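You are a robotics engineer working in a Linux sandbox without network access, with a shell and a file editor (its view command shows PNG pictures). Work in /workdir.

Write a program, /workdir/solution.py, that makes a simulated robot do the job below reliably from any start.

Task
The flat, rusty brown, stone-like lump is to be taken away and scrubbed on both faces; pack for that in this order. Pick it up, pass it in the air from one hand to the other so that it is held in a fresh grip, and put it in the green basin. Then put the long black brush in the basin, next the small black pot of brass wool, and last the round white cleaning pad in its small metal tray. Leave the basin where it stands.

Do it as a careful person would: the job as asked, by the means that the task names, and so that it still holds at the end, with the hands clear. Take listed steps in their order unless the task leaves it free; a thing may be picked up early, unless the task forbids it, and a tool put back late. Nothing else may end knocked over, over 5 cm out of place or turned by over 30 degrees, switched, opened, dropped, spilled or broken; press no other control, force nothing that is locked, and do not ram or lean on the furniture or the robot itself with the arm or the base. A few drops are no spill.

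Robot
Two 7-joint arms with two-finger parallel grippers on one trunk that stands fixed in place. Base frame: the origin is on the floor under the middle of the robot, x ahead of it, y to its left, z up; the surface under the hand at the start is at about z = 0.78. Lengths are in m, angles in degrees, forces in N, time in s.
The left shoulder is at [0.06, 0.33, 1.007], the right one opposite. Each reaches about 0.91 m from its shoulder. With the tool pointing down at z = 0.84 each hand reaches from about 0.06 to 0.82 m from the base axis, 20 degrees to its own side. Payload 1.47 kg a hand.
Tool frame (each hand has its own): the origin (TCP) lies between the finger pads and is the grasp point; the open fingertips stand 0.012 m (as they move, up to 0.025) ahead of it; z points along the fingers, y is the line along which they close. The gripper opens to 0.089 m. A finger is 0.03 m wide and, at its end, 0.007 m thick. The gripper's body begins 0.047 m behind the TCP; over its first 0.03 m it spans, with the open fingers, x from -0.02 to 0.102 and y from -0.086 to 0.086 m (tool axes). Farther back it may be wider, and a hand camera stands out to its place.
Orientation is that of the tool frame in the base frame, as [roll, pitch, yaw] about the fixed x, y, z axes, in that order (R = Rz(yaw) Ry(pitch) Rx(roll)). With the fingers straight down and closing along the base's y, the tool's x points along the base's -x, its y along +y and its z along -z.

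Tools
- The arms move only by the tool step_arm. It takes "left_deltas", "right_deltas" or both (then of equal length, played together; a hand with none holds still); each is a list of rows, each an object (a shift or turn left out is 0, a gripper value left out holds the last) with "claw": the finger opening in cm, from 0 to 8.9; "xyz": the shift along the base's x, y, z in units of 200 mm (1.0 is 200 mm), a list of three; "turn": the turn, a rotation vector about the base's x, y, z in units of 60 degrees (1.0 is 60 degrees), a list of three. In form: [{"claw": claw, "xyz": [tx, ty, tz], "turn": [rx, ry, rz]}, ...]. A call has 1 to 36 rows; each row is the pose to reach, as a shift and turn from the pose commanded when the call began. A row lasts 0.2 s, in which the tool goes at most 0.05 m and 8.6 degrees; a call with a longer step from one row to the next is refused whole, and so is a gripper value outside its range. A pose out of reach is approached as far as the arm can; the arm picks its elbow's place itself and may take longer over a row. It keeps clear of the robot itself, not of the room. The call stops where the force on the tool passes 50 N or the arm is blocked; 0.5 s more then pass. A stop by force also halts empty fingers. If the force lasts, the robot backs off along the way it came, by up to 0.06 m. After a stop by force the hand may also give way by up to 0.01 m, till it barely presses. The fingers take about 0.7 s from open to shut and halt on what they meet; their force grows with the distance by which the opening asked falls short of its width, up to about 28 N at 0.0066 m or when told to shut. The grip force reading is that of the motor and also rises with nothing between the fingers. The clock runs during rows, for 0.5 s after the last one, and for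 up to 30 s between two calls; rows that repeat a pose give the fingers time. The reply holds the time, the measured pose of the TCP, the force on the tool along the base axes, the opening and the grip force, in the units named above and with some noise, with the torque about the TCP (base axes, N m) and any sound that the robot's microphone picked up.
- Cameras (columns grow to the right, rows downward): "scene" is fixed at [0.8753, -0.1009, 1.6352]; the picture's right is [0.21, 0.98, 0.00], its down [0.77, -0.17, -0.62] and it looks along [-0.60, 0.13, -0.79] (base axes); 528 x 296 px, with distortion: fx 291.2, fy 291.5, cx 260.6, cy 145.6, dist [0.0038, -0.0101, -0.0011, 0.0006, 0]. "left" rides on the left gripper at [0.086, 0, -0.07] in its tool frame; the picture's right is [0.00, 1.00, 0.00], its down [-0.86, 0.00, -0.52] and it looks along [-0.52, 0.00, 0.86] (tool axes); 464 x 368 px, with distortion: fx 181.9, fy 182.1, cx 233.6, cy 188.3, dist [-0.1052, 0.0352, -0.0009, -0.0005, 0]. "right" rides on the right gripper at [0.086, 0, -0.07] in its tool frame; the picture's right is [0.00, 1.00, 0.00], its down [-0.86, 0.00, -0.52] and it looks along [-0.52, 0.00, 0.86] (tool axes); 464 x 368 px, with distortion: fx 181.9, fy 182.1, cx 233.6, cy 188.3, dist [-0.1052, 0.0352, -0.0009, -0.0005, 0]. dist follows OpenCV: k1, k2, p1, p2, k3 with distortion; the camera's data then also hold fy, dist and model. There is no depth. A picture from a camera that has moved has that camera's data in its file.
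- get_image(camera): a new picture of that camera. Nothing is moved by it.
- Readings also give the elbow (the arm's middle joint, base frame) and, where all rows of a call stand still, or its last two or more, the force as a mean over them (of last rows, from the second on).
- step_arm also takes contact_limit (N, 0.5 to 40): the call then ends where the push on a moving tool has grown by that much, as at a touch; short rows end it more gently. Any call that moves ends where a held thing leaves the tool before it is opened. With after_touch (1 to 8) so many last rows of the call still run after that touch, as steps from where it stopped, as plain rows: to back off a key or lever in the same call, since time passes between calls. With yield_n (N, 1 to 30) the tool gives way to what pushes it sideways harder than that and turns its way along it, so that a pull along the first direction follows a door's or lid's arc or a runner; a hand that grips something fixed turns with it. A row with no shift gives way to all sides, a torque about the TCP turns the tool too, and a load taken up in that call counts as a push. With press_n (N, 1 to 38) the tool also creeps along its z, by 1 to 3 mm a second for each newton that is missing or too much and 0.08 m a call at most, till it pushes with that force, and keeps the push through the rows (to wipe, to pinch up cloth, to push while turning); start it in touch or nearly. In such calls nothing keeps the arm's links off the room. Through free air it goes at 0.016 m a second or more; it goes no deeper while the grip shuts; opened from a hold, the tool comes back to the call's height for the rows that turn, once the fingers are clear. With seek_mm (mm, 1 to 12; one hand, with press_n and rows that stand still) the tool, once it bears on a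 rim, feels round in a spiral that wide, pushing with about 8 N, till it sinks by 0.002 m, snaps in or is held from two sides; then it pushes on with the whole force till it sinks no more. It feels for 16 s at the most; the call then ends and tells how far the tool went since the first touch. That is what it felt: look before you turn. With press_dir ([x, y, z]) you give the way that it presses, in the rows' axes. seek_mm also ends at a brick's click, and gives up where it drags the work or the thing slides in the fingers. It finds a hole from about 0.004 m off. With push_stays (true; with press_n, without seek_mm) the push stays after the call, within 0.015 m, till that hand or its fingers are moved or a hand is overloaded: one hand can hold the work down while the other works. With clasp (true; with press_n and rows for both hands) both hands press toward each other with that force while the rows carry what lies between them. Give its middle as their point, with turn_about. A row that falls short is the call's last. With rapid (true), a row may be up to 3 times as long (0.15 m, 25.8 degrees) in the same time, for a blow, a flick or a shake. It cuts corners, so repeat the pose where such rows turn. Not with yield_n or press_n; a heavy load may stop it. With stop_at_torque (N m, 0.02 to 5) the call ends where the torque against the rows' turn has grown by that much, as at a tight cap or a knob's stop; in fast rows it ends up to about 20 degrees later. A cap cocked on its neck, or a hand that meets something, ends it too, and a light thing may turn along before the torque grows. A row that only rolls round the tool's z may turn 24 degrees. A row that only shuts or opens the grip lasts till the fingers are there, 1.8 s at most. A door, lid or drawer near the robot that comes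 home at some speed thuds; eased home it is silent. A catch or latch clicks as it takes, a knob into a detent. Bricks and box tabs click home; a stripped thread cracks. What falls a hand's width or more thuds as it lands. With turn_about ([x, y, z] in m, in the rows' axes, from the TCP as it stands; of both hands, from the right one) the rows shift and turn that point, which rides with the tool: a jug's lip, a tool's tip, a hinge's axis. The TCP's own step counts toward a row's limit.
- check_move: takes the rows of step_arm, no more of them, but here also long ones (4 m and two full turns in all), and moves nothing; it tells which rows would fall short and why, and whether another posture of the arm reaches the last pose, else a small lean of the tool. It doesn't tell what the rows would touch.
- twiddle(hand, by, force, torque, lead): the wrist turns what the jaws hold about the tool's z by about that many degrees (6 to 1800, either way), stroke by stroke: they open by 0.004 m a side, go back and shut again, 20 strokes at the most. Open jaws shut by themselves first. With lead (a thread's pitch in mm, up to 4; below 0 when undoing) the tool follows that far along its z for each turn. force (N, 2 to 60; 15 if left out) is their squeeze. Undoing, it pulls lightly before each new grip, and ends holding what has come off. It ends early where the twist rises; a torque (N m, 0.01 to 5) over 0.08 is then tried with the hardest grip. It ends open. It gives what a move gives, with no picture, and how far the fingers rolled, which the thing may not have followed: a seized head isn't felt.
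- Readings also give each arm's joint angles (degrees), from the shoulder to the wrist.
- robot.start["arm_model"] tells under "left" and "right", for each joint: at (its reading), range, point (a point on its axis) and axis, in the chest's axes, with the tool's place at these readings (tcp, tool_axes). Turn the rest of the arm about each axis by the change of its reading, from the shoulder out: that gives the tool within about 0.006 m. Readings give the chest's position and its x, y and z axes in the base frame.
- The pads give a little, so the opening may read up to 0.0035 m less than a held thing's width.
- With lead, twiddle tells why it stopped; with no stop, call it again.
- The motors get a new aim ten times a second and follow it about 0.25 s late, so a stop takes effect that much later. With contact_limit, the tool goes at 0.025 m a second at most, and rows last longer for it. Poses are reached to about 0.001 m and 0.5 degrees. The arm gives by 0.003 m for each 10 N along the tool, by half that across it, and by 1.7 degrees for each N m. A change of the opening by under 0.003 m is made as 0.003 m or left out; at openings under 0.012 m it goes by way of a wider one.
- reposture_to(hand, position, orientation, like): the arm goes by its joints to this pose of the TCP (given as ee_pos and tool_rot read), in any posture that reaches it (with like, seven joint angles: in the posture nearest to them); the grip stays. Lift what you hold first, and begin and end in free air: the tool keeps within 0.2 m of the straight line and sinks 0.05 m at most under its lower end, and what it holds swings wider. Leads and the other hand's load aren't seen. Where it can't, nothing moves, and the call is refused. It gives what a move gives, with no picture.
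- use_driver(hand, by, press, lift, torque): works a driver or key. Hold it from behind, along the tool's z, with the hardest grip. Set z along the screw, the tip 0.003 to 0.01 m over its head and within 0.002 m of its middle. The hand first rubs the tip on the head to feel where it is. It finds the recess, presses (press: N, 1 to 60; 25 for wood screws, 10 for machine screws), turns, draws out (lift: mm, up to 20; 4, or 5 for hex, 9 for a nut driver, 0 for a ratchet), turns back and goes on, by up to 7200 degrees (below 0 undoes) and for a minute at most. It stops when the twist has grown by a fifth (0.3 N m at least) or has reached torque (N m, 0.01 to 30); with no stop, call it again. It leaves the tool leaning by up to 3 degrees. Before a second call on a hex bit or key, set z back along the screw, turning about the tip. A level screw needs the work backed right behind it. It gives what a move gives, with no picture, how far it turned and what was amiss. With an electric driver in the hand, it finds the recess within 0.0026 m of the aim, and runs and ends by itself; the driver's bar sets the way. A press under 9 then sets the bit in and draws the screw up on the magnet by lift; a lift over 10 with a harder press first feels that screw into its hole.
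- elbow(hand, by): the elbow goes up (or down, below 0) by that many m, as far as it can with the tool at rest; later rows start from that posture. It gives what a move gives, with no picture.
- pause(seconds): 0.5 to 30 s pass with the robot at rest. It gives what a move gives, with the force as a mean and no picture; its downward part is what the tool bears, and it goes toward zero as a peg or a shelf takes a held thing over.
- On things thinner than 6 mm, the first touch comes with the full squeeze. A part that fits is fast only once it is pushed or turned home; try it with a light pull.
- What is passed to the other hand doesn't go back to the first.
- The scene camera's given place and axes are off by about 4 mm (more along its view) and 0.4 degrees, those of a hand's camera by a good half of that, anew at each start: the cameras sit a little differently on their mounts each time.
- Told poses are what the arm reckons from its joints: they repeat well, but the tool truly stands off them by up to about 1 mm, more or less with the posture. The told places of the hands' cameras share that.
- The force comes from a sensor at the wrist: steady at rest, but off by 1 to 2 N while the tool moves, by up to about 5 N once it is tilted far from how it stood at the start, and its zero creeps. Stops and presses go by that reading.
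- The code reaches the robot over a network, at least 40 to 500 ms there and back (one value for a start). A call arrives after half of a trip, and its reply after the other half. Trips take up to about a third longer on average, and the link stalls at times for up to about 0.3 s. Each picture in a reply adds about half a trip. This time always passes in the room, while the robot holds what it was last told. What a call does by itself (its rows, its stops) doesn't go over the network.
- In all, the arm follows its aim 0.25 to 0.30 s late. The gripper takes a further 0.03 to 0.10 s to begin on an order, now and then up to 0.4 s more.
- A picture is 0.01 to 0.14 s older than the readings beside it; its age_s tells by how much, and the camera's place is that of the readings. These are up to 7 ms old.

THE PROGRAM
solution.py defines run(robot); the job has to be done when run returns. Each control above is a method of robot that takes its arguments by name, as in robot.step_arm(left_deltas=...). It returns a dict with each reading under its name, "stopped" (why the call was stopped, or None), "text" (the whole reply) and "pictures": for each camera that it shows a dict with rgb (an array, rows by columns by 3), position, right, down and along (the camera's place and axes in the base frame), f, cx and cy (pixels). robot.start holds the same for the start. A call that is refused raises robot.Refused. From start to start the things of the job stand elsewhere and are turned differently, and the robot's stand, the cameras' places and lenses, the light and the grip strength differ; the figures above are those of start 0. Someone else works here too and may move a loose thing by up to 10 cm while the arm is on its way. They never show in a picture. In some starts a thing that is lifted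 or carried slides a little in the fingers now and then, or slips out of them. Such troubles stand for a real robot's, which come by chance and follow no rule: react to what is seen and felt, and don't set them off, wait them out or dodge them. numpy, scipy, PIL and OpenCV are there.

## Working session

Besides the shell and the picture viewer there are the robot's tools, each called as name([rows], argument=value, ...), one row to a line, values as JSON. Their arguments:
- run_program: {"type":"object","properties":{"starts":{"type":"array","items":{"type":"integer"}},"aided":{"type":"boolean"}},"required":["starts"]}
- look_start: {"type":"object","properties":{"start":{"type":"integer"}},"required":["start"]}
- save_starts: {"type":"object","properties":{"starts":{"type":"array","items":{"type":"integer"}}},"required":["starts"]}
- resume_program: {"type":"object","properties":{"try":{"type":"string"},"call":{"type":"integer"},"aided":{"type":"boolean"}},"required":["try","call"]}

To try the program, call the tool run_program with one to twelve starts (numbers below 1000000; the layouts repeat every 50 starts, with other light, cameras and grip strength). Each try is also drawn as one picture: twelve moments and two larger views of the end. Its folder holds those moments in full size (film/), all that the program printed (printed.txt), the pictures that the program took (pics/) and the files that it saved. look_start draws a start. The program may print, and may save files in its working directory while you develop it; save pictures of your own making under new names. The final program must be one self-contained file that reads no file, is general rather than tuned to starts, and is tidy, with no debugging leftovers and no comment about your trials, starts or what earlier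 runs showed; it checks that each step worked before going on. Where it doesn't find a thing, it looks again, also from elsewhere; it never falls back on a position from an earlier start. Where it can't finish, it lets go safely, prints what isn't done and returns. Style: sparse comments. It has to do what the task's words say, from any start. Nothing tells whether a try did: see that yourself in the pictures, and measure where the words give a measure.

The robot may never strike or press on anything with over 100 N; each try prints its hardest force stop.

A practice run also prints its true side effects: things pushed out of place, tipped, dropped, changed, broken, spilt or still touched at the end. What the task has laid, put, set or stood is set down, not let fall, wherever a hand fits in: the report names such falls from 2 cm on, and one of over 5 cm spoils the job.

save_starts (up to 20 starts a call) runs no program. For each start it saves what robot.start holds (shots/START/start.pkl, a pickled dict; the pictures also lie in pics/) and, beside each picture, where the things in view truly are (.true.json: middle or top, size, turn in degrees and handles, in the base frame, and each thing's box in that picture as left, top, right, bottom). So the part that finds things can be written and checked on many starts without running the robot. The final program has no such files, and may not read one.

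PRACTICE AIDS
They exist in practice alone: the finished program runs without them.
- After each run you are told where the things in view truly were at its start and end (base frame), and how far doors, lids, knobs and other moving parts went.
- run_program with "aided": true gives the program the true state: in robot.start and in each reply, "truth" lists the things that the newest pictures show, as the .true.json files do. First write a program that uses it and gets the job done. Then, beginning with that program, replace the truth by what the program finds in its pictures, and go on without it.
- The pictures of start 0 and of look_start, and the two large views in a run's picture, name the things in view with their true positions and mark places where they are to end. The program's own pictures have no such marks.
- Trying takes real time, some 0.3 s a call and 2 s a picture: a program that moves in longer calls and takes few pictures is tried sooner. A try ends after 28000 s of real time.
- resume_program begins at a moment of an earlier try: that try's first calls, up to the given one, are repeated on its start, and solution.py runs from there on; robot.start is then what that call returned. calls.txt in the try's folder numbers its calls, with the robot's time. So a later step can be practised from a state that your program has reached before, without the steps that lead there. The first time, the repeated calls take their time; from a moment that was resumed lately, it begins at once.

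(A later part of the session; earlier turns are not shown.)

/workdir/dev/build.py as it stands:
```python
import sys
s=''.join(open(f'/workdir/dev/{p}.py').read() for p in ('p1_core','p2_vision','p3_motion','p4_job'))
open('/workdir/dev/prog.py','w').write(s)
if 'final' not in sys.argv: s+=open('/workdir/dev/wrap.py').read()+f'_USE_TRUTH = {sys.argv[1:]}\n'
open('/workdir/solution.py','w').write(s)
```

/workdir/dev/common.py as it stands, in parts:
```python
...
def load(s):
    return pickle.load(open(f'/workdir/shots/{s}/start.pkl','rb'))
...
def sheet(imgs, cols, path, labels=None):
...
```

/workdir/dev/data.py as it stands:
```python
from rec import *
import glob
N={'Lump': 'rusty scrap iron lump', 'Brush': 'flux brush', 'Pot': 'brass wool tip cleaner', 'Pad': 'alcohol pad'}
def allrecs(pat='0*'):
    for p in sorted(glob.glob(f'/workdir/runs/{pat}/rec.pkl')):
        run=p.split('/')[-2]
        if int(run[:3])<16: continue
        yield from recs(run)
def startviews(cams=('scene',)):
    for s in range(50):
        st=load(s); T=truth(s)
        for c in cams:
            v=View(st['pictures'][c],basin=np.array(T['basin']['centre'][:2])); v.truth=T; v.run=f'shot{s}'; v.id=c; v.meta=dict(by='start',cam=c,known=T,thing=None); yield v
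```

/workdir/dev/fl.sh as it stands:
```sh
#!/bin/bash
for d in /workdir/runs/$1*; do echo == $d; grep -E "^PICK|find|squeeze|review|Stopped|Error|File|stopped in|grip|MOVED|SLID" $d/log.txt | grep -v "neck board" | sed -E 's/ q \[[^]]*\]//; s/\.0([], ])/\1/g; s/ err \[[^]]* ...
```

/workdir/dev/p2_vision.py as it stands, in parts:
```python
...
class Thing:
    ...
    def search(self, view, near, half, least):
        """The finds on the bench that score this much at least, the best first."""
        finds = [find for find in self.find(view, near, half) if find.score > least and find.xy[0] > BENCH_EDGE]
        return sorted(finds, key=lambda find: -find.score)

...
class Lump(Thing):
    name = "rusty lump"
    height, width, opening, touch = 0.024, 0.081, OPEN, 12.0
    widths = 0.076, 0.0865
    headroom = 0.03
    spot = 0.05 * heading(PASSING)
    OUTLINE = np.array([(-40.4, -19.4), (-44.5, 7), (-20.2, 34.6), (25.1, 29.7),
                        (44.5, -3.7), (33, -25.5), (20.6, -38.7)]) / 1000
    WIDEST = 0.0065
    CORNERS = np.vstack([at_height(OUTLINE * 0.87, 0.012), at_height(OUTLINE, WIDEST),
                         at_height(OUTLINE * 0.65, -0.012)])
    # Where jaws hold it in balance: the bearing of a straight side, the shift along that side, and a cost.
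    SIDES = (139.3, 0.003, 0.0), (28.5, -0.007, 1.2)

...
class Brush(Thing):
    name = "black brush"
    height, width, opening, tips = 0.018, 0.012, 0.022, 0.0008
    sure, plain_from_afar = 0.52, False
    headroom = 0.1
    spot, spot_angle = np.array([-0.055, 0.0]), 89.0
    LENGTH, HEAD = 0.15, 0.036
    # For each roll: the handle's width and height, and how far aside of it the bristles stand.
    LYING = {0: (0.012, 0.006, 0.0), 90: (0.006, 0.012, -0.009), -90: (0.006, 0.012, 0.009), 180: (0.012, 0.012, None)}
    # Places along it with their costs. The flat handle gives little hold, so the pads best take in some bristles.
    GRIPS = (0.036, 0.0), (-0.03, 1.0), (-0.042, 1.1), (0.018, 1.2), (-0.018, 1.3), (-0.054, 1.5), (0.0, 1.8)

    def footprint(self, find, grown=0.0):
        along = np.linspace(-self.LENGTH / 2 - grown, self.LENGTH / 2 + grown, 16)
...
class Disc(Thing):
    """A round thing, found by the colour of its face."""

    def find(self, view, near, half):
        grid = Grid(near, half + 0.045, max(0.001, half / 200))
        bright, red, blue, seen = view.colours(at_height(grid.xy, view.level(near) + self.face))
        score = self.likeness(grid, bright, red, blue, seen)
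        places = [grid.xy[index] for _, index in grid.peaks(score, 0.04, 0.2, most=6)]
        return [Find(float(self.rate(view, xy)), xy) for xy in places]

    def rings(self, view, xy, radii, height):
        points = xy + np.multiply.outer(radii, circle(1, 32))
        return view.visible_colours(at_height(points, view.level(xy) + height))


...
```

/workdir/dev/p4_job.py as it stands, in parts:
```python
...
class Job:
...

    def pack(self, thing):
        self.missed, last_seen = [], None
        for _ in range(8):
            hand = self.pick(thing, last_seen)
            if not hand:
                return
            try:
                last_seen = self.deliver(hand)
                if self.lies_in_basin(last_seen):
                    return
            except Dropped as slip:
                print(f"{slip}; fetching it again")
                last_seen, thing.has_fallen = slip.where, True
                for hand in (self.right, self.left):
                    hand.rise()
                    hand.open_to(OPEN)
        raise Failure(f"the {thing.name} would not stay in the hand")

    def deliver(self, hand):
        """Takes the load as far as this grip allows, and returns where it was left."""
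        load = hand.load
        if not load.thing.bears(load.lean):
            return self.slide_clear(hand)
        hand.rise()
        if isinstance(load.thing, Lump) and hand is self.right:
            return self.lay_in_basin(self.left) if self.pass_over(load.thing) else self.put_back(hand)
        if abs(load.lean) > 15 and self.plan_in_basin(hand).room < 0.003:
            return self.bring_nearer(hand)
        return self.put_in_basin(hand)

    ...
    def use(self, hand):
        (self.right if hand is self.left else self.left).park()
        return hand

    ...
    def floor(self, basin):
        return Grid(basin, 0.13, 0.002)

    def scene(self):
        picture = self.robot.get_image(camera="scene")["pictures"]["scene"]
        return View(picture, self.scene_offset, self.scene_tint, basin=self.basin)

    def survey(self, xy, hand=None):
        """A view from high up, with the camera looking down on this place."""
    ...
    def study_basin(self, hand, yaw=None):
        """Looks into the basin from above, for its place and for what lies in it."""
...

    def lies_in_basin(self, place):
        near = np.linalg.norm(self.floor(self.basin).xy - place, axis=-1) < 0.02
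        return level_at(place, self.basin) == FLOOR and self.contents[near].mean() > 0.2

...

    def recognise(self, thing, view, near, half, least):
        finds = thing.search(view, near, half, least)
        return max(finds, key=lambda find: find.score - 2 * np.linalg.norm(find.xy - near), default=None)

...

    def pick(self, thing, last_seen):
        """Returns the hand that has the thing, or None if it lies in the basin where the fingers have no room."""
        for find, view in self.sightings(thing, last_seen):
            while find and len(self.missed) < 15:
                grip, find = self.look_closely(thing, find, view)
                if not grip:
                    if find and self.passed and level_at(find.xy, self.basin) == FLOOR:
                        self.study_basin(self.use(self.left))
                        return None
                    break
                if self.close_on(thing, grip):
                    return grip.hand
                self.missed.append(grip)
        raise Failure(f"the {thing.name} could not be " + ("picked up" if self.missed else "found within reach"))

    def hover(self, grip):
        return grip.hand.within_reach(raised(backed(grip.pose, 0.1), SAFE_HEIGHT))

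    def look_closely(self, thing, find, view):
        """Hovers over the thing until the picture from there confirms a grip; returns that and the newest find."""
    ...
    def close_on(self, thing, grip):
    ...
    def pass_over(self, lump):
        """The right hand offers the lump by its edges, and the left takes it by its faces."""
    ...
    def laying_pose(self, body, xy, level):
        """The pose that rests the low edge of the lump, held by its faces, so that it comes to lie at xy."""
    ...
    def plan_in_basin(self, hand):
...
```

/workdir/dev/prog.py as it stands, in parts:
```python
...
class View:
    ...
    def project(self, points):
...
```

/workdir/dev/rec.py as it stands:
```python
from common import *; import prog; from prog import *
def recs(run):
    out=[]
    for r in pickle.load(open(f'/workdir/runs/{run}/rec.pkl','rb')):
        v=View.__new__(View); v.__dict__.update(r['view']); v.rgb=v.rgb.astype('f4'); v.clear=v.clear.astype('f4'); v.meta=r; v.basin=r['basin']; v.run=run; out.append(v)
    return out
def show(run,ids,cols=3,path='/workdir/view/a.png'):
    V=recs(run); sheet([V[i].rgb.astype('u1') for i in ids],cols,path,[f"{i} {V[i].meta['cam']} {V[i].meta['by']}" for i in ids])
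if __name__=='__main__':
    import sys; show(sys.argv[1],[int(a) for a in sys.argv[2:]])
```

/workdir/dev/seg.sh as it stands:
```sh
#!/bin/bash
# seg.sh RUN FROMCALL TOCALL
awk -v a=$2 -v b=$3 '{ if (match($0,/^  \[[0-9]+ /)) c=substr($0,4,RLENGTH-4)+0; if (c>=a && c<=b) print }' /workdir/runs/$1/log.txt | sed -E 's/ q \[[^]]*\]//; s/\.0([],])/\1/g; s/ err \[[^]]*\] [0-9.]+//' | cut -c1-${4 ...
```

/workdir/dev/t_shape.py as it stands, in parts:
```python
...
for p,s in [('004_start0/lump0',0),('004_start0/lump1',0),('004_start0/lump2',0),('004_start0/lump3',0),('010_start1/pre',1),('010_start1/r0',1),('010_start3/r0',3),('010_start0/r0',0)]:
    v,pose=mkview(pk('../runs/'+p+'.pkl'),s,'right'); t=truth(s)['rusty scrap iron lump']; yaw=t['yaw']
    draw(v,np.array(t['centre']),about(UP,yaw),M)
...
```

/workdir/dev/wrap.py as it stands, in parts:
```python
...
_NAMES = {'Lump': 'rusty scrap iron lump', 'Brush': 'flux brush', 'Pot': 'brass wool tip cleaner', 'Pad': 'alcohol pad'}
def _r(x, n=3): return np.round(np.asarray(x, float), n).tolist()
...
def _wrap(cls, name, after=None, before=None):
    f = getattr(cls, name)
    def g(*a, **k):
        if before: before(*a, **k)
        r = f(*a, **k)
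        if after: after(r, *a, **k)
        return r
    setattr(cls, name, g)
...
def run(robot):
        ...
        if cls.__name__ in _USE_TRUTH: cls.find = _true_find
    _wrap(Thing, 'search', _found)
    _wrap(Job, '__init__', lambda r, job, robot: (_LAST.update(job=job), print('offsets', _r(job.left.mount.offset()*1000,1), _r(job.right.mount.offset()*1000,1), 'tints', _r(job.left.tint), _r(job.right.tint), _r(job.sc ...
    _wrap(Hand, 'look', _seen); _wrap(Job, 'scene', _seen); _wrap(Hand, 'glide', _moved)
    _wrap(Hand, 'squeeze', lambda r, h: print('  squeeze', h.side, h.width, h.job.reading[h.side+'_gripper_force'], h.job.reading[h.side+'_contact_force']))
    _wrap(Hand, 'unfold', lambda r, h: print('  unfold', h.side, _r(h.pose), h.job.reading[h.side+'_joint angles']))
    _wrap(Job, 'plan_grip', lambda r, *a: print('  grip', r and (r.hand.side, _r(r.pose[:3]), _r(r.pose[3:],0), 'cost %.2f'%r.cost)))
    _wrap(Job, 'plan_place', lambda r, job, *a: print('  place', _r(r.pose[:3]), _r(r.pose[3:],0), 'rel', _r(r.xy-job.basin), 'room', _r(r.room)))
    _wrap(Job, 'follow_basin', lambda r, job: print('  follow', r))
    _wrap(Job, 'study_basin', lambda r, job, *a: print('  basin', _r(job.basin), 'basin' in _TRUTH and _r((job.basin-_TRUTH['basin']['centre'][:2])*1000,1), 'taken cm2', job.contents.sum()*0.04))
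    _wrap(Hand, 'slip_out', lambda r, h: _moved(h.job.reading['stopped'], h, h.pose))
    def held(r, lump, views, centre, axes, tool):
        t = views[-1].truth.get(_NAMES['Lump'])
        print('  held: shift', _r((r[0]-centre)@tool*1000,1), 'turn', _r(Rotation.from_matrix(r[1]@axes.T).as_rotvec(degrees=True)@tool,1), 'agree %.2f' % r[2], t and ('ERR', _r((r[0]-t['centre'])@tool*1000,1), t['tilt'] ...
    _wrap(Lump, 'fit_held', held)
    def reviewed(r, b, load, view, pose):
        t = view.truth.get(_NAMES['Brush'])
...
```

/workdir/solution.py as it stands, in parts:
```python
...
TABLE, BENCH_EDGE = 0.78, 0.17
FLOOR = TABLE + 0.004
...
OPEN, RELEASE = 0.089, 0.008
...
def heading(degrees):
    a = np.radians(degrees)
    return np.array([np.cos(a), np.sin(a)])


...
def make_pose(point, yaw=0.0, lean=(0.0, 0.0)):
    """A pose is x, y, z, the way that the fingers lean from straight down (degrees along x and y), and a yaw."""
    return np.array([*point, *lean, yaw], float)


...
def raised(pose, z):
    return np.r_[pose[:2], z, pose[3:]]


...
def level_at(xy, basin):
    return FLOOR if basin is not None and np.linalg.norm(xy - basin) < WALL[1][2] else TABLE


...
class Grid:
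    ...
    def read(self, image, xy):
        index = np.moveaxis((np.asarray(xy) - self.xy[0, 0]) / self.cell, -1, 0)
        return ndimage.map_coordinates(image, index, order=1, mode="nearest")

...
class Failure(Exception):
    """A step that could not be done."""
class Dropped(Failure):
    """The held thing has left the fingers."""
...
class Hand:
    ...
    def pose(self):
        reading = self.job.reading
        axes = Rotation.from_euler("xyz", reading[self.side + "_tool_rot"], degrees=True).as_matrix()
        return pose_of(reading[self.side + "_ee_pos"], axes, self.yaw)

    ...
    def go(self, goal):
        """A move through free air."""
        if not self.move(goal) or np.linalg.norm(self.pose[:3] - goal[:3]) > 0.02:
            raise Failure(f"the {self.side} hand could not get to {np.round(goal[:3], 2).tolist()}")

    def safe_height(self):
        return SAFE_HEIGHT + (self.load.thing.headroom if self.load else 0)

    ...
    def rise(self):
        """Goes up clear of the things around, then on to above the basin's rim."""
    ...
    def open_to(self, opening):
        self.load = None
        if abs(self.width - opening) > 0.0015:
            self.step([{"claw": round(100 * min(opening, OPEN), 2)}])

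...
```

```bash
cd /workdir/dev && python - <<'E'
s=open('p4_job.py').read()
old=s[s.index("    def pack(self, thing):"):s.index("    def deliver(self, hand):")]
new='''    def pack(self, thing):
        self.missed, last_seen, before = [], None, self.contents
        for _ in range(8):
            hand = last_seen is not None and self.pick(thing, self.sightings_near(thing, last_seen))
            if not hand and thing.has_fallen and self.passed:
                self.study_basin(self.use(self.left))
                if self.basin_gained(thing, before):
                    return
            hand = hand or self.pick(thing, self.sightings(thing))
            if not hand:
                raise Failure(f"the {thing.name} could not be " + ("picked up" if self.missed else "found in reach"))
            try:
                last_seen = self.deliver(hand)
                if level_at(last_seen, self.basin) == FLOOR and self.basin_gained(thing, before):
                    return
            except Dropped as slip:
                print(f"{slip}; fetching it again")
                last_seen, thing.has_fallen = slip.where, True
                for hand in (self.right, self.left):
                    hand.rise()
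                    hand.open_to(OPEN)
        raise Failure(f"the {thing.name} would not stay in the hand")

'''
s=s.replace(old,new)
old=s[s.index("    def lies_in_basin(self, place):"):s.index("    def recognise(self")]
new='''    def basin_gained(self, thing, before):
        """Whether enough of the basin's floor has come to be covered for the thing to lie there."""
        added = self.contents & ~ndimage.binary_dilation(before, iterations=2)
        return added.sum() * self.floor(self.basin).cell ** 2 > 0.3 * thing.area

    def sightings_near(self, thing, xy):
        view = self.survey(xy)
        for least, half in ((thing.sure, 0.3), (0.3, 0.15)):
            yield from ((find, view) for find in thing.search(view, xy, half, least))

    def sightings(self, thing):
        """Places where the thing may be, likeliest first, from one viewpoint after the other."""
        viewpoints = (None, *self.VIEWPOINTS) if thing.plain_from_afar else (*self.VIEWPOINTS, None)
        for least in (thing.sure, 0.3):
            for xy in viewpoints:
                view = self.survey(xy) if xy else self.scene()
                yield from ((find, view) for find in thing.search(view, np.array([0.58, -0.05]), 0.45, least))

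'''
s=s.replace(old,new)
old=s[s.index("    def pick(self, thing, last_seen):"):s.index("    def hover(self")]
new='''    def pick(self, thing, sightings):
        """Tries one sighting after the other; returns the hand that has the thing."""
        for find, view in sightings:
            while find and len(self.missed) < 15:
                grip, find = self.look_closely(thing, find, view)
                if not grip:
                    break
                if self.close_on(thing, grip):
                    return grip.hand
                self.missed.append(grip)
        return None

'''
s=s.replace(old,new)
open('p4_job.py','w').write(s)
s=open('p2_vision.py').read()
s=s.replace('''    headroom = 0.03
    spot = 0.05''','''    area, headroom = 0.0047, 0.03
    spot = 0.05''')
s=s.replace('''    headroom = 0.1
''','''    area, headroom = 0.0015, 0.1
''')
s=s.replace('''    """A round thing, found by the colour of its face."""
''','''    """A round thing, found by the colour of its face."""

    @property
    def area(self):
        return np.pi * self.radius ** 2
''')
open('p2_vision.py','w').write(s)
s=open('wrap.py').read()
s=s.replace("    _wrap(Job, 'follow_basin'","    _wrap(Job, 'basin_gained', lambda r, job, th, before: print('  gained', r, round((job.contents & ~ndimage.binary_dilation(before, iterations=2)).sum()*0.04, 1)))\n    _wrap(Job, 'follow_basin'")
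open('wrap.py','w').write(s)
E
cat > x_fall.py <<'E'

_deliver = Job.deliver
def _fall(self, hand):
    thing = hand.load.thing
    if thing.has_fallen or type(thing).__name__ not in _FALL: return _deliver(self, hand)
    rng = np.random.default_rng(int(abs(self.left.tint[0]) * 1e7) % 10000 + len(self.to_do))
    hand.rise()
    if isinstance(thing, Lump):
        self.pass_over(thing); hand = self.left
        goal = raised(self.laying_pose(hand.load.body, self.basin + thing.spot, FLOOR), TABLE + 0.2)
    else:
        yaw = self.plan_in_basin(hand).pose[5]
        goal = make_pose([*(self.basin - 0.02 * heading(yaw)), max(TABLE + 0.24, hand.safe_height())], yaw, hand.load.lean * heading(yaw))
    share = rng.uniform(0.0, 1.0)
    hand.go(hand.pose + share * (goal - hand.pose))
    print('FALL', thing.name, round(share, 2), _r(hand.pose), 'r', _r(np.linalg.norm(hand.pose[:2] - self.basin)))
    hand.open_to(min(OPEN, hand.width + 0.012)); self.robot.pause(seconds=1)
    print('FELL', _LAST['now'].get(_NAMES[type(thing).__name__]))
    raise Dropped('forced', hand.pose[:2])
Job.deliver = _fall
E
python build.py && cat x_fall.py >> ../solution.py && echo "_FALL = ['Brush', 'Pot', 'Pad']" >> ../solution.py; python t3.py Pad | cut -c1-200
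```

```text
(no output)
```

run_program(starts=[124,125,126,128,129,130], aided=true)

```text
start 124: the program ran to its end; ended at 299 s after 135 calls; force stops 0; side effects: flux brush was dropped, not set down; flux brush was let fall 19 cm into its place; picture: runs/025_start124/film.png
truly, at the start (base frame, m): rusty scrap iron lump middle [0.371, -0.325, 0.792], turned 45.0 degrees; basin top [0.34, 0.13, 0.784], turned 90.0 degrees; flux brush middle [0.62, -0.015, 0.789], turned 94.0 degrees; brass wool tip cleaner middle [0.54, 0.13, 0.795], turned 90.0 degrees; alcohol pad middle [0.652, 0.123, 0.787], turned 97.0 degrees; basin middle [0.34, 0.13, 0.833], turned 90.0 degrees; insulating tape middle [0.5, -0.165, 0.789], turned 90.0 degrees; lid middle [0.52, -0.07, 0.798], turned 90.0 degrees; rosin tin middle [0.52, -0.07, 0.79], turned 90.0 degrees; tube neck board middle [0.535, -0.281, 0.789], turned 90.0 degrees; soldering iron middle [0.573, 0.23, 0.825], turned -180.0 degrees; solder reel middle [0.566, 0.028, 0.794], turned 70.0 degrees; soldering iron stand middle [0.58, 0.23, 0.807], turned 90.0 degrees; soldering station middle [0.544, 0.38, 0.83], turned 90.0 degrees
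truly, at the end (base frame, m): rusty scrap iron lump middle [0.342, 0.078, 0.796], turned 32.0 degrees; basin top [0.34, 0.13, 0.784], turned 90.0 degrees; flux brush middle [0.341, 0.051, 0.81], turned 9.0 degrees; brass wool tip cleaner middle [0.573, 0.146, 0.795], turned 135.0 degrees; alcohol pad middle [0.652, 0.123, 0.787], turned 97.0 degrees; cross screwdriver middle [0.23, -0.45, 0.795], turned 90.0 degrees; soldering station plug middle [0.52, 0.653, 0.88], turned 0.0 degrees; soldering station middle [0.544, 0.38, 0.83], turned 90.0 degrees; soldering station cord middle [0.514, 0.56, 0.794]; anode cap middle [0.545, -0.445, 0.787], turned 90.0 degrees; degaussing lead middle [0.599, -0.556, 0.8]; tube screw middle [0.571, -0.682, 0.837], turned 99.0 degrees; temperature dial middle [0.618, 0.398, 0.813], turned to 0.0 degrees (shut 0.0, open 270.0); tube neck board middle [0.535, -0.281, 0.789], turned 90.0 degrees; soldering station switch middle [0.611, 0.344, 0.814], turned to -12.0 degrees (shut -12.0, open 12.0); basin middle [0.34, 0.13, 0.833], turned 90.0 degrees
truly, parts that move: temperature dial turns from 0 (shut) to 270 (open) degrees: 0 at the start, 0 to 0 on the way, 0 at the end; soldering station switch turns from -12 (shut) to 12 (open) degrees: -12 at the start, -12 to -12 on the way, -12 at the end; bench power supply switch turns from -12 (shut) to 12 (open) degrees: -12 at the start, -12 to -12 on the way, -12 at the end
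forced; fetching it again
forced; fetching it again
Stopped: the pot of brass wool could not be found in reach. Not in the basin: pot of brass wool, cleaning pad.
cpu 16 s pics 38 calls 135

start 125: the program ran to its end; ended at 435 s after 159 calls; force stops 0; side effects: flux brush was dropped, not set down; flux brush was let fall 23 cm into its place; picture: runs/025_start125/film.png
truly, at the start (base frame, m): rusty scrap iron lump middle [0.315, -0.165, 0.792], turned -173.0 degrees; basin top [0.34, 0.08, 0.784], turned 90.0 degrees; flux brush middle [0.62, -0.065, 0.789], turned 94.0 degrees; brass wool tip cleaner middle [0.54, 0.08, 0.795], turned 90.0 degrees; alcohol pad middle [0.625, 0.09, 0.787], turned 90.0 degrees; soldering station middle [0.544, 0.33, 0.83], turned 90.0 degrees; basin middle [0.34, 0.08, 0.833], turned 90.0 degrees; soldering iron middle [0.573, 0.18, 0.825], turned -180.0 degrees; lid middle [0.52, -0.12, 0.798], turned 90.0 degrees; soldering station switch middle [0.611, 0.294, 0.814], turned to -12.0 degrees (shut -12.0, open 12.0); soldering iron stand middle [0.58, 0.18, 0.807], turned 90.0 degrees; insulating tape middle [0.5, -0.215, 0.789], turned 90.0 degrees; rosin tin middle [0.52, -0.12, 0.79], turned 90.0 degrees; temperature dial middle [0.618, 0.348, 0.813], turned to 0.0 degrees (shut 0.0, open 270.0); solder reel middle [0.566, -0.022, 0.794], turned 70.0 degrees; tube neck board middle [0.535, -0.331, 0.789], turned 90.0 degrees
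truly, at the end (base frame, m): rusty scrap iron lump middle [0.338, 0.032, 0.796], turned 157.0 degrees; basin top [0.34, 0.08, 0.784], turned 90.0 degrees; flux brush middle [0.466, 0.009, 0.785], turned 79.0 degrees; brass wool tip cleaner middle [0.54, 0.08, 0.795], turned 90.0 degrees; alcohol pad middle [0.625, 0.09, 0.787], turned 90.0 degrees; soldering station plug middle [0.52, 0.603, 0.88], turned 0.0 degrees; cross screwdriver middle [0.23, -0.5, 0.795], turned 90.0 degrees; soldering station cord middle [0.514, 0.51, 0.794]; soldering station middle [0.544, 0.33, 0.83], turned 90.0 degrees; anode cap middle [0.545, -0.495, 0.787], turned 90.0 degrees; tube neck board middle [0.535, -0.331, 0.789], turned 90.0 degrees; degaussing lead middle [0.599, -0.606, 0.8]; temperature dial middle [0.618, 0.348, 0.813], turned to 0.0 degrees (shut 0.0, open 270.0); bench power supply plug middle [0.68, 0.603, 0.88], turned 0.0 degrees; insulating tape middle [0.5, -0.215, 0.789], turned 90.0 degrees; soldering station switch middle [0.611, 0.294, 0.814], turned to -12.0 degrees (shut -12.0, open 12.0)
truly, parts that move: soldering station switch turns from -12 (shut) to 12 (open) degrees: -12 at the start, -12 to -12 on the way, -12 at the end; temperature dial turns from 0 (shut) to 270 (open) degrees: 0 at the start, 0 to 0 on the way, 0 at the end; lighter lever slides from 0 (shut) to 3 (open) mm: -0 at the start, -0 to -0 on the way, -0 at the end; bench power supply switch turns from -12 (shut) to 12 (open) degrees: -12 at the start, -12 to -12 on the way, -12 at the end
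forced; fetching it again
Stopped: the black brush could not be picked up. Not in the basin: black brush, pot of brass wool, cleaning pad.
cpu 49 s pics 48 calls 159

start 126: the program ran to its end; ended at 357 s after 152 calls; force stops 0; side effects: flux brush was dropped, not set down; alcohol pad was dropped, not set down; flux brush was let fall 20 cm into its place; alcohol pad was let fall 20 cm into its place; picture: runs/025_start126/film.png
truly, at the start (base frame, m): rusty scrap iron lump middle [0.294, -0.158, 0.792], turned 176.0 degrees; basin top [0.34, 0.13, 0.784], turned 90.0 degrees; flux brush middle [0.62, -0.015, 0.789], turned 94.0 degrees; brass wool tip cleaner middle [0.54, 0.13, 0.795], turned 90.0 degrees; alcohol pad middle [0.631, 0.145, 0.787], turned 100.0 degrees; insulating tape middle [0.5, -0.165, 0.789], turned 90.0 degrees; lid middle [0.52, -0.07, 0.798], turned 90.0 degrees; basin middle [0.34, 0.13, 0.833], turned 90.0 degrees; rosin tin middle [0.52, -0.07, 0.79], turned 90.0 degrees; tube neck board middle [0.535, -0.281, 0.789], turned 90.0 degrees; solder reel middle [0.566, 0.027, 0.794], turned 70.0 degrees; soldering iron middle [0.573, 0.23, 0.825], turned -180.0 degrees; soldering station middle [0.544, 0.38, 0.83], turned 90.0 degrees
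truly, at the end (base frame, m): rusty scrap iron lump middle [0.339, 0.081, 0.796], turned 35.0 degrees; basin top [0.34, 0.13, 0.784], turned 90.0 degrees; flux brush middle [0.361, 0.063, 0.793], turned 19.0 degrees; brass wool tip cleaner middle [0.334, 0.173, 0.799], turned 165.0 degrees; alcohol pad middle [0.404, 0.148, 0.791], turned 19.0 degrees; cross screwdriver middle [0.23, -0.45, 0.795], turned 90.0 degrees; soldering station plug middle [0.52, 0.653, 0.88], turned 0.0 degrees; soldering station middle [0.544, 0.38, 0.83], turned 90.0 degrees; soldering station cord middle [0.514, 0.56, 0.794]; anode cap middle [0.545, -0.445, 0.787], turned 90.0 degrees; temperature dial middle [0.619, 0.398, 0.813], turned to 0.0 degrees (shut 0.0, open 270.0); tube neck board middle [0.535, -0.281, 0.789], turned 90.0 degrees; soldering station switch middle [0.611, 0.344, 0.814], turned to -12.0 degrees (shut -12.0, open 12.0); basin middle [0.34, 0.13, 0.833], turned 90.0 degrees
truly, parts that move: temperature dial turns from 0 (shut) to 270 (open) degrees: 0 at the start, 0 to 0 on the way, 0 at the end; soldering station switch turns from -12 (shut) to 12 (open) degrees: -12 at the start, -12 to -12 on the way, -12 at the end; bench power supply switch turns from -12 (shut) to 12 (open) degrees: -12 at the start, -12 to -12 on the way, -12 at the end; voltage dial turns from 0 (shut) to 270 (open) degrees: 0 at the start, 0 to 0 on the way, 0 at the end
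forced; fetching it again
forced; fetching it again
forced; fetching it again
All four things are in the basin.
cpu 19 s pics 34 calls 152

start 128: the program ran to its end; ended at 404 s after 147 calls; force stops 0; side effects: flux brush was dropped, not set down; flux brush was let fall 21 cm into its place; picture: runs/025_start128/film.png
truly, at the start (base frame, m): rusty scrap iron lump middle [0.414, -0.209, 0.792], turned 13.0 degrees; basin top [0.39, 0.18, 0.784], turned 90.0 degrees; flux brush middle [0.67, 0.035, 0.789], turned 94.0 degrees; brass wool tip cleaner middle [0.59, 0.18, 0.795], turned 90.0 degrees; alcohol pad middle [0.709, 0.177, 0.787], turned -145.0 degrees; basin middle [0.39, 0.18, 0.833], turned 90.0 degrees; insulating tape middle [0.55, -0.115, 0.789], turned 90.0 degrees; lid middle [0.57, -0.02, 0.798], turned 90.0 degrees; rosin tin middle [0.57, -0.02, 0.79], turned 90.0 degrees; tube neck board middle [0.585, -0.231, 0.789], turned 90.0 degrees; solder reel middle [0.616, 0.077, 0.794], turned 70.0 degrees; soldering iron middle [0.623, 0.28, 0.825], turned -180.0 degrees; soldering station middle [0.594, 0.43, 0.83], turned 90.0 degrees
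truly, at the end (base frame, m): rusty scrap iron lump middle [0.393, 0.13, 0.796], turned -147.0 degrees; basin top [0.39, 0.18, 0.784], turned 90.0 degrees; flux brush middle [0.657, 0.194, 0.791], turned -93.0 degrees; brass wool tip cleaner middle [0.59, 0.18, 0.795], turned 90.0 degrees; alcohol pad middle [0.709, 0.177, 0.787], turned -145.0 degrees; cross screwdriver middle [0.28, -0.4, 0.795], turned 90.0 degrees; soldering station middle [0.594, 0.43, 0.83], turned 90.0 degrees; soldering station plug middle [0.57, 0.703, 0.88], turned 0.0 degrees; basin middle [0.39, 0.18, 0.833], turned 90.0 degrees; soldering station cord middle [0.564, 0.61, 0.794]; anode cap middle [0.595, -0.395, 0.787], turned 90.0 degrees; degaussing lead middle [0.649, -0.506, 0.8]
truly, parts that move: soldering station switch turns from -12 (shut) to 12 (open) degrees: -12 at the start, -12 to -12 on the way, -12 at the end; temperature dial turns from 0 (shut) to 270 (open) degrees: 0 at the start, 0 to 0 on the way, 0 at the end; lighter lever slides from 0 (shut) to 3 (open) mm: -0 at the start, -0 to -0 on the way, -0 at the end
the rusty lump slipped from the right hand; fetching it again
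forced; fetching it again
Stopped: the black brush could not be found in reach. Not in the basin: black brush, pot of brass wool, cleaning pad.
cpu 41 s pics 42 calls 147

start 129: the program ran to its end; ended at 549 s after 218 calls; force stops 0; side effects: flux brush was dropped, not set down; alcohol pad was dropped, not set down; flux brush was let fall 17 cm into its place; alcohol pad was let fall 15 cm into its place; picture: runs/025_start129/film.png
truly, at the start (base frame, m): rusty scrap iron lump middle [0.382, -0.211, 0.792], turned -86.0 degrees; basin top [0.34, 0.08, 0.784], turned 90.0 degrees; flux brush middle [0.62, -0.065, 0.789], turned 94.0 degrees; brass wool tip cleaner middle [0.54, 0.08, 0.795], turned 90.0 degrees; alcohol pad middle [0.648, 0.093, 0.787], turned -124.0 degrees; basin middle [0.34, 0.08, 0.833], turned 90.0 degrees; soldering iron middle [0.573, 0.18, 0.825], turned -180.0 degrees; soldering station middle [0.544, 0.33, 0.83], turned 90.0 degrees; soldering iron stand middle [0.58, 0.18, 0.807], turned 90.0 degrees; soldering station switch middle [0.611, 0.294, 0.814], turned to -12.0 degrees (shut -12.0, open 12.0); solder reel middle [0.566, -0.022, 0.794], turned 70.0 degrees; lid middle [0.52, -0.12, 0.798], turned 90.0 degrees; insulating tape middle [0.5, -0.215, 0.789], turned 90.0 degrees; rosin tin middle [0.52, -0.12, 0.79], turned 90.0 degrees
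truly, at the end (base frame, m): rusty scrap iron lump middle [0.343, 0.032, 0.796], turned -142.0 degrees; basin top [0.34, 0.08, 0.784], turned 90.0 degrees; flux brush middle [0.32, 0.022, 0.805], turned -37.0 degrees; brass wool tip cleaner middle [0.415, 0.11, 0.817], turned 67.0 degrees; alcohol pad middle [0.444, 0.076, 0.81], turned 160.0 degrees; soldering station plug middle [0.52, 0.603, 0.88], turned 0.0 degrees; cross screwdriver middle [0.23, -0.5, 0.795], turned 90.0 degrees; soldering station cord middle [0.514, 0.51, 0.794]; soldering station middle [0.544, 0.33, 0.83], turned 90.0 degrees; anode cap middle [0.545, -0.495, 0.787], turned 90.0 degrees; tube neck board middle [0.535, -0.331, 0.789], turned 90.0 degrees; temperature dial middle [0.618, 0.348, 0.813], turned to 0.0 degrees (shut 0.0, open 270.0); bench power supply plug middle [0.68, 0.603, 0.88], turned 0.0 degrees; insulating tape middle [0.5, -0.215, 0.789], turned 90.0 degrees; soldering station switch middle [0.611, 0.294, 0.814], turned to -12.0 degrees (shut -12.0, open 12.0)
truly, parts that move: soldering station switch turns from -12 (shut) to 12 (open) degrees: -12 at the start, -12 to -12 on the way, -12 at the end; temperature dial turns from 0 (shut) to 270 (open) degrees: 0 at the start, 0 to 0 on the way, 0 at the end; bench power supply switch turns from -12 (shut) to 12 (open) degrees: -12 at the start, -12 to -12 on the way, -12 at the end; voltage dial turns from 0 (shut) to 270 (open) degrees: 0 at the start, 0 to 0 on the way, 0 at the end
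forced; fetching it again
forced; fetching it again
forced; fetching it again
All four things are in the basin.
cpu 31 s pics 57 calls 218

start 130: the program ran to its end; ended at 381 s after 162 calls; force stops 0; side effects: alcohol pad was dropped, not set down; alcohol pad was let fall 16 cm into its place; picture: runs/025_start130/film.png
truly, at the start (base frame, m): rusty scrap iron lump middle [0.366, -0.203, 0.792], turned 110.0 degrees; basin top [0.39, 0.08, 0.784], turned 90.0 degrees; flux brush middle [0.67, -0.065, 0.789], turned 94.0 degrees; brass wool tip cleaner middle [0.59, 0.08, 0.795], turned 90.0 degrees; alcohol pad middle [0.685, 0.091, 0.787], turned 85.0 degrees; basin middle [0.39, 0.08, 0.833], turned 90.0 degrees; lid middle [0.57, -0.12, 0.798], turned 90.0 degrees; insulating tape middle [0.55, -0.215, 0.789], turned 90.0 degrees; rosin tin middle [0.57, -0.12, 0.79], turned 90.0 degrees; soldering station middle [0.594, 0.33, 0.83], turned 90.0 degrees; soldering iron middle [0.623, 0.18, 0.825], turned -180.0 degrees
truly, at the end (base frame, m): rusty scrap iron lump middle [0.393, 0.027, 0.796], turned 31.0 degrees; basin top [0.39, 0.08, 0.784], turned 90.0 degrees; flux brush middle [0.334, 0.079, 0.79], turned -87.0 degrees; brass wool tip cleaner middle [0.391, 0.129, 0.799], turned -85.0 degrees; alcohol pad middle [0.455, 0.091, 0.791], turned -2.0 degrees; cross screwdriver middle [0.28, -0.5, 0.795], turned 90.0 degrees; soldering station plug middle [0.57, 0.603, 0.88], turned 0.0 degrees; soldering station cord middle [0.564, 0.51, 0.794]; soldering station middle [0.594, 0.33, 0.83], turned 90.0 degrees; tube neck board middle [0.585, -0.331, 0.789], turned 90.0 degrees
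truly, parts that move: soldering station switch turns from -12 (shut) to 12 (open) degrees: -12 at the start, -12 to -12 on the way, -12 at the end; temperature dial turns from 0 (shut) to 270 (open) degrees: 0 at the start, 0 to 0 on the way, 0 at the end
forced; fetching it again
forced; fetching it again
forced; fetching it again
All four things are in the basin.
cpu 17 s pics 33 calls 162
```

```bash
cd /workdir/dev && grep -H "left the tool" ../runs/0{1[6-9],2[0-5]}*/log.txt | grep SLID | sed -E 's/\.0([], ])/\1/g; s/..\/runs\///; s/\/log.txt//' | cut -c1-150; echo; grep -H -E "^FALL|^FELL|gained" ../runs/025*/log.txt | sed -E "s/\.0([], ])/\1/g; s/..\/runs\/025_start//; s/\/log.txt//; s/'size': [^]]*\], //; s/'name': //" | cut -c1-150
```

```text
019_start105:  SLID call 62 t 165-172 left black brush [-2, -0, 19] -> [9, 32, 217] tilt 2 -> 53 z 0.802 w 0 stopped in row 25 (left hand): the held t
021_start0:  SLID call 34 t 82-85 left cleaning pad [-3, 1, 16] -> [-5, -11, 149] tilt 0 -> 0 z 0.787 w 0 stopped in row 7 (left hand): the held thing
021_start0:  SLID call 60 t 145-146 left cleaning pad [2, 0, 17] -> [15, 23, 161] tilt 4 -> 0 z 0.787 w 0 stopped in row 3 (left hand): the held thing
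021_start101:  SLID call 89 t 195-197 left pot of brass wool [-1, 1, 17] -> [-1, -5, 141] tilt 0 -> 0 z 0.795 w 0.0336 stopped in row 8 (left hand): t
021_start105:  SLID call 86 t 209-211 left pot of brass wool [-3, 0, 17] -> [-2, -4, 140] tilt 0 -> 0 z 0.795 w 0.034 stopped in row 8 (left hand): th
021_start105:  SLID call 178 t 444-447 left black brush [26, 0, 17] -> [26, 7, 149] tilt 1 -> 90 z 0.786 w 0 stopped in row 8 (left hand): the held th
021_start107:  SLID call 69 t 164-166 left cleaning pad [-1, -0, 18] -> [-2, -1, 147] tilt 0 -> 0 z 0.787 w 0 stopped in row 8 (left hand): the held t
024_start116:  SLID call 112 t 279-282 left cleaning pad [-2, 1, 16] -> [5, -10, 168] tilt 0 -> 0 z 0.787 w 0 stopped in row 9 (left hand): the held t
024_start117:  SLID call 20 t 51-55 right rusty lump [-6, -1, 8] -> [-0, 2, 161] tilt 10 -> 0 z 0.792 w 0 stopped in row 16 (right hand): the held thi
025_start128:  SLID call 20 t 48-51 right rusty lump [-5, -1, 8] -> [13, 24, 161] tilt 7 -> 0 z 0.792 w 0 stopped in row 7 (right hand): the held thin

124:  gained True 51.4
124:FALL black brush 0.69 [0.428, 0.111, 1.035, -0, 0, -92.5] r 0.088
124:FELL {'flux brush', 'centre': [0.341, 0.051, 0.81], 'yaw': 9, 'tilt': 96, 'foot_top_z': [0.783, 0.836]}
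124:  gained True 8.9
124:FALL pot of brass wool 0.11 [0.522, 0.132, 0.945, 0.065, -0.275, -31.7] r 0.18
124:FELL {'brass wool tip cleaner', 'centre': [0.573, 0.146, 0.795], 'yaw': 135, 'tilt': 180, 'foot_top_z': [0.78, 0.81]}
124:  gained False 0.0
125:  gained True 48.0
125:FALL black brush 0.45 [0.481, 0.037, 1.035, -0.2, -0.006, -88.4] r 0.147
125:FELL {'flux brush', 'centre': [0.466, 0.009, 0.785], 'yaw': 79, 'tilt': 174, 'foot_top_z': [0.768, 0.801]}
125:  gained False 0.1
126:  gained True 51.2
126:FALL black brush 0.67 [0.432, 0.107, 1.036, -0.092, 0.204, -92.2] r 0.095
126:FELL {'flux brush', 'centre': [0.363, 0.065, 0.794], 'yaw': 20, 'tilt': 60, 'foot_top_z': [0.784, 0.803]}
126:  gained True 9.1
126:FALL pot of brass wool 0.39 [0.468, 0.134, 0.968, -0.17, 0.414, -41.101] r 0.129
126:FELL {'brass wool tip cleaner', 'centre': [0.392, 0.128, 0.81], 'yaw': 178, 'tilt': 23, 'foot_top_z': [0.778, 0.842]}
126:  gained True 39.4
126:FALL cleaning pad 0.82 [0.408, 0.139, 1.005, -0.342, 0.23, -137.9] r 0.068
126:FELL {'alcohol pad', 'centre': [0.409, 0.14, 0.791], 'yaw': 14, 'tilt': 0, 'foot_top_z': [0.784, 0.797]}
126:  gained True 26.2
128:  gained True 53.4
128:FALL black brush 0.08 [0.625, 0.089, 1.035, 0.088, 0.206, -86.6] r 0.252
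128:FELL {'flux brush', 'centre': [0.657, 0.194, 0.791], 'yaw': -93, 'tilt': 90, 'foot_top_z': [0.78, 0.802]}
128:  gained False 0.0
129:  gained True 48.2
129:FALL black brush 0.67 [0.424, 0.062, 1.035, 0.1, 0.1, -90.1] r 0.086
129:FELL {'flux brush', 'centre': [0.32, 0.022, 0.805], 'yaw': -37, 'tilt': 176, 'foot_top_z': [0.792, 0.819]}
129:  gained True 10.6
129:FALL pot of brass wool 0.34 [0.48, 0.084, 0.963, -0.048, 0.088, -61.4] r 0.14
129:FELL {'brass wool tip cleaner', 'centre': [0.405, 0.077, 0.817], 'yaw': 51, 'tilt': 86, 'foot_top_z': [0.771, 0.863]}
129:  gained True 24.2
129:FALL cleaning pad 0.55 [0.473, 0.094, 0.982, -0.069, 0.072, -46.4] r 0.131
129:FELL {'alcohol pad', 'centre': [0.444, 0.076, 0.81], 'yaw': 160, 'tilt': 60, 'foot_top_z': [0.779, 0.842]}
129:  gained True 25.5
130:  gained True 48.7
130:FALL black brush 0.46 [0.509, 0.049, 1.035, -0.302, -0.093, -91.4] r 0.123
130:FELL {'flux brush', 'centre': [0.401, 0.107, 0.79], 'yaw': -55, 'tilt': 90, 'foot_top_z': [0.784, 0.796]}
130:  gained True 6.4
130:FALL pot of brass wool 0.83 [0.437, 0.091, 1.005, 0.166, 0.15, -111.4] r 0.049
130:FELL {'brass wool tip cleaner', 'centre': [0.438, 0.093, 0.799], 'yaw': -42, 'tilt': 0, 'foot_top_z': [0.784, 0.814]}
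130:  gained True 41.6
130:FALL cleaning pad 0.71 [0.488, 0.088, 0.996, -0, 0, -133.5] r 0.099
130:FELL {'alcohol pad', 'centre': [0.467, 0.085, 0.791], 'yaw': -5, 'tilt': 0, 'foot_top_z': [0.784, 0.797]}
130:  gained True 26.8
```

```bash
cd /workdir/dev && for x in "021_start0 34" "021_start0 60" "021_start101 89" "021_start105 86" "021_start105 178" "021_start107 69" "024_start116 112" "025_start128 20"; do set -- $x; echo "== $x"; ./seg.sh $1 $(($2-3)) $(($2)) 130 | grep -E "^  \[|squeeze|SLID" | tail -4; done; grep -E "^ *(11[0-3])\b" ../runs/024_start116/calls.txt | cut -c1-400
```

```text
== 021_start0 34
  [31 77s] l [0.618, 0.201, 0.966] [0, 0, -20]  w 0.0548 F [0.3, -0.1, -0.4] IN [-3, 1, 17] tilt 0 yaw 106 
  [32 80s] l [0.618, 0.121, 0.936] [0, 0, -20]  w 0.0548 F [-0.1, 0.2, -0.3] IN [-3, 1, 16] tilt 0 yaw 106 
  [33 82s] l [0.618, 0.201, 0.966] [0, 0, -20]  w 0.0548 F [0.2, 0.3, -0.4] IN [-3, 1, 16] tilt 0 yaw 106 
  SLID call 34 t 82-85 left cleaning pad [-3, 1, 16] -> [-5, -11, 149] tilt 0 -> 0 z 0.787 w 0.0 stopped in row 7 (left hand): the
== 021_start0 60
  [57 139s] l [0.618, 0.136, 0.935] [-0, -0, -30]  w 0.0544 F [0.4, -0.2, 0.1] IN [2, 0, 16] tilt 4 yaw 103 
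  [58 142s] l [0.618, 0.216, 0.965] [-0, -0, -30]  w 0.0544 F [0.1, 0.1, 0] IN [2, 0, 17] tilt 4 yaw 102 
  [59 145s] l [0.618, 0.136, 0.935] [-0, -0, -30]  w 0.0544 F [0.3, 0.2, -0.2] IN [2, 0, 17] tilt 4 yaw 102 
  SLID call 60 t 145-146 left cleaning pad [2, 0, 17] -> [15, 23, 161] tilt 4 -> 0 z 0.787 w 0.0 stopped in row 3 (left hand): the
== 021_start101 89
  [87 192s] l [0.541, 0.13, 0.935] [-0, -0, 20]  w 0.0672 F [-0.7, 0.3, -1.7] IN [-1, -0, 16] tilt 0 yaw 70 
  [88 195s] l [0.541, 0.21, 0.965] [-0, -0, 20]  w 0.0672 F [-0.6, 0, -1.9] IN [-1, 1, 17] tilt 0 yaw 70 
  SLID call 89 t 195-197 left pot of brass wool [-1, 1, 17] -> [-1, -5, 141] tilt 0 -> 0 z 0.795 w 0.0336 stopped in row 8 (left h
  [89 197s] l [0.541, 0.13, 0.935] [-0, -0, 20]  w 0.0336 F [-0.6, 0.3, -0.3]  stopped in row 8 (left hand): the held thing left t
== 021_start105 86
  [84 206s] l [0.542, 0.129, 0.935] [-0, 0, -20]  w 0.0672 F [-0.1, 0.1, -1.8] IN [-3, -0, 17] tilt 0 yaw 110 
  [85 209s] l [0.542, 0.209, 0.965] [-0, 0, -20]  w 0.0672 F [0, -0.1, -1.5] IN [-3, 0, 17] tilt 0 yaw 110 
  SLID call 86 t 209-211 left pot of brass wool [-3, 0, 17] -> [-2, -4, 140] tilt 0 -> 0 z 0.795 w 0.034 stopped in row 8 (left ha
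  [86 211s] l [0.542, 0.129, 0.935] [-0, 0, -20]  w 0.034 F [-0.1, -0.1, -0.1]  stopped in row 8 (left hand): the held thing left 
== 021_start105 178
  [175 439s] l [0.359, -0.058, 0.965] [-0, 0, -171]  w 0.012 F [-0.5, 0.1, -0.3] IN [26, 0, 18] tilt 1 yaw -0 
  [176 442s] l [0.359, -0.138, 0.935] [-0, 0, -171]  w 0.012 F [-0.6, -0.2, -0.2] IN [27, 0, 17] tilt 1 yaw 0 
  [177 444s] l [0.359, -0.058, 0.965] [-0, 0, -171]  w 0.012 F [-0.4, -0.1, -0.2] IN [26, 0, 17] tilt 1 yaw 0 
  SLID call 178 t 444-447 left black brush [26, 0, 17] -> [26, 7, 149] tilt 1 -> 90 z 0.786 w 0.0 stopped in row 8 (left hand): th
== 021_start107 69
  [66 159s] l [0.65, 0.242, 0.965] [0, 0, -20]  w 0.0557 F [0.3, 0.2, -0.2] IN [-2, 0, 18] tilt 0 yaw 113 
  [67 161s] l [0.65, 0.162, 0.935] [0, 0, -20]  w 0.0557 F [0.6, 0.4, -0.2] IN [-2, -0, 18] tilt 0 yaw 113 
  [68 164s] l [0.65, 0.242, 0.965] [0, 0, -20]  w 0.0557 F [0.2, 0.2, -0.5] IN [-1, -0, 18] tilt 0 yaw 113 
  SLID call 69 t 164-166 left cleaning pad [-1, -0, 18] -> [-2, -1, 147] tilt 0 -> 0 z 0.787 w 0.0 stopped in row 8 (left hand): t
== 024_start116 112
  [111 279s] l [0.653, 0.174, 0.935] [0, -0, -20]  w 0.0553 F [-0.3, 0.1, -0.1] IN [-2, 1, 16] tilt 0 yaw 148 
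  SLID call 112 t 279-282 left cleaning pad [-2, 1, 16] -> [5, -10, 168] tilt 0 -> 0 z 0.787 w 0.0 stopped in row 9 (left hand): t
== 025_start128 20
  [18 43s] r [0.42, -0.206, 0.965] [-0, -0, 62]  w 0.0808 F [0.2, 0.2, -9.1] IN [-5, 0, 7] tilt 0 yaw -48 
  SLID call 20 t 48-51 right rusty lump [-5, -1, 8] -> [13, 24, 161] tilt 7 -> 0 z 0.792 w 0.0 stopped in row 7 (right hand): the 
110 276.0 s step_arm
111 278.9 s step_arm
112 282.3 s step_arm
113 283.9 s step_arm
```

```bash
cd /workdir/dev && cat > fell.py <<'E'
from data import *
import sys,re
I=[];L=[]
for d in sorted(glob.glob(f'/workdir/runs/{sys.argv[1]}*')):
    run=d.split('/')[-1]; V=recs(run); lines=open(d+'/log.txt').read().splitlines()
    for k,l in enumerate(lines):
        if l.startswith('FELL') and (len(sys.argv)<3 or sys.argv[2] in l):
            i=next(int(m.split()[1]) for m in lines[k:] if m.startswith('  pic'))
            v=V[i]; c=np.array(eval(l[5:])['centre']); u=v.project(c[None])[0].round().astype(int)
            im=cv2.copyMakeBorder(v.rgb.astype('u1'),300,300,300,300,0)[u[1]+240:u[1]+360,u[0]+240:u[0]+360]
            I.append(cv2.resize(im,None,fx=2.2,fy=2.2,interpolation=cv2.INTER_CUBIC)); L.append(f'{run[-3:]} {i}')
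sheet(I,5,'/workdir/view/a.png',L)
E
python fell.py 025; for r in 126 130; do awk '/^FALL clean/{p=1} p' ../runs/025_start$r/log.txt | grep -E "find|grip|gained" | cut -c1-120; done; awk '/^FALL/{p=1} p' ../runs/025_start125/log.txt | grep -E "find|grip|gained|squeeze|stopped" | sed -E 's/ q \[[^]]*\]//; s/\.0([], ])/\1/g; s/find black brush//' | cut -c1-150 | head -16
```

```text
  find cleaning pad pic 29 score 1.00 [0.409, 0.139] ang 0 roll 0.0 ERR [0.4, -1.1] yaw -14.0 tilt 0
  grip ('left', [0.409, 0.139, 0.81], [15.0, 3.0, 10.0], 'cost 1.79')
  find cleaning pad pic 30 score 1.00 [0.409, 0.141] ang 0 roll 0.0 ERR [0.4, 0.9] yaw -14.0 tilt 0
  grip ('left', [0.409, 0.141, 0.81], [15.0, 3.0, 10.0], 'cost 1.74')
  find cleaning pad pic 31 score 1.00 [0.409, 0.14] ang 0 roll 0.0 ERR [0.4, -0.1] yaw -14.0 tilt 0
  gained True 26.2
  find cleaning pad pic 28 score 1.00 [0.467, 0.086] ang 0 roll 0.0 ERR [0.5, 1.2] yaw 5.0 tilt 0
  grip ('left', [0.467, 0.086, 0.81], [15.0, 0.0, 0.0], 'cost 0.93')
  find cleaning pad pic 29 score 1.00 [0.467, 0.085] ang 0 roll 0.0 ERR [0.5, 0.2] yaw 5.0 tilt 0
  grip ('left', [0.467, 0.085, 0.81], [15.0, 0.0, -0.0], 'cost 0.93')
  find cleaning pad pic 30 score 1.00 [0.467, 0.085] ang 0 roll 0.0 ERR [0.5, 0.2] yaw 5.0 tilt 0
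  gained True 26.8
   pic 12 none [0.466, 0.009, 0.785]
   pic 12 none [0.466, 0.009, 0.785]
  gained False 0.1
   pic 14 score 0.53 [0.866, -0.036] ang 34 roll 90 ERR [400.4, -45] yaw -45.4 tilt 174
  grip ('right', [0.819, -0.067, 0.809], [21, 14, 34], 'cost 3.14')
   pic 15 none [0.466, 0.009, 0.785]
   pic 16 score 0.75 [0.466, 0.01] ang 80 roll 0 ERR [0.1, 0.6] yaw 0.7 tilt 174
  grip None
   pic 17 score 0.73 [0.697, -0.183] ang 177 roll 90 ERR [231.2, -191.7] yaw 97.7 tilt 174
   pic 17 score 0.69 [0.936, 0.494] ang 270 roll 180 ERR [470.3, 485] yaw -169 tilt 174
  grip ('right', [0.679, -0.182, 0.805], [0, -0, -3], 'cost 1.47')
   pic 18 score 0.65 [0.728, -0.188] ang 356 roll -90 ERR [262.3, -196.6] yaw -82.6 tilt 174
  grip ('right', [0.686, -0.185, 0.805], [0, -0, -4], 'cost 1.37')
   pic 19 none [0.466, 0.009, 0.785]
  grip None
   pic 20 none [0.466, 0.009, 0.785]
```

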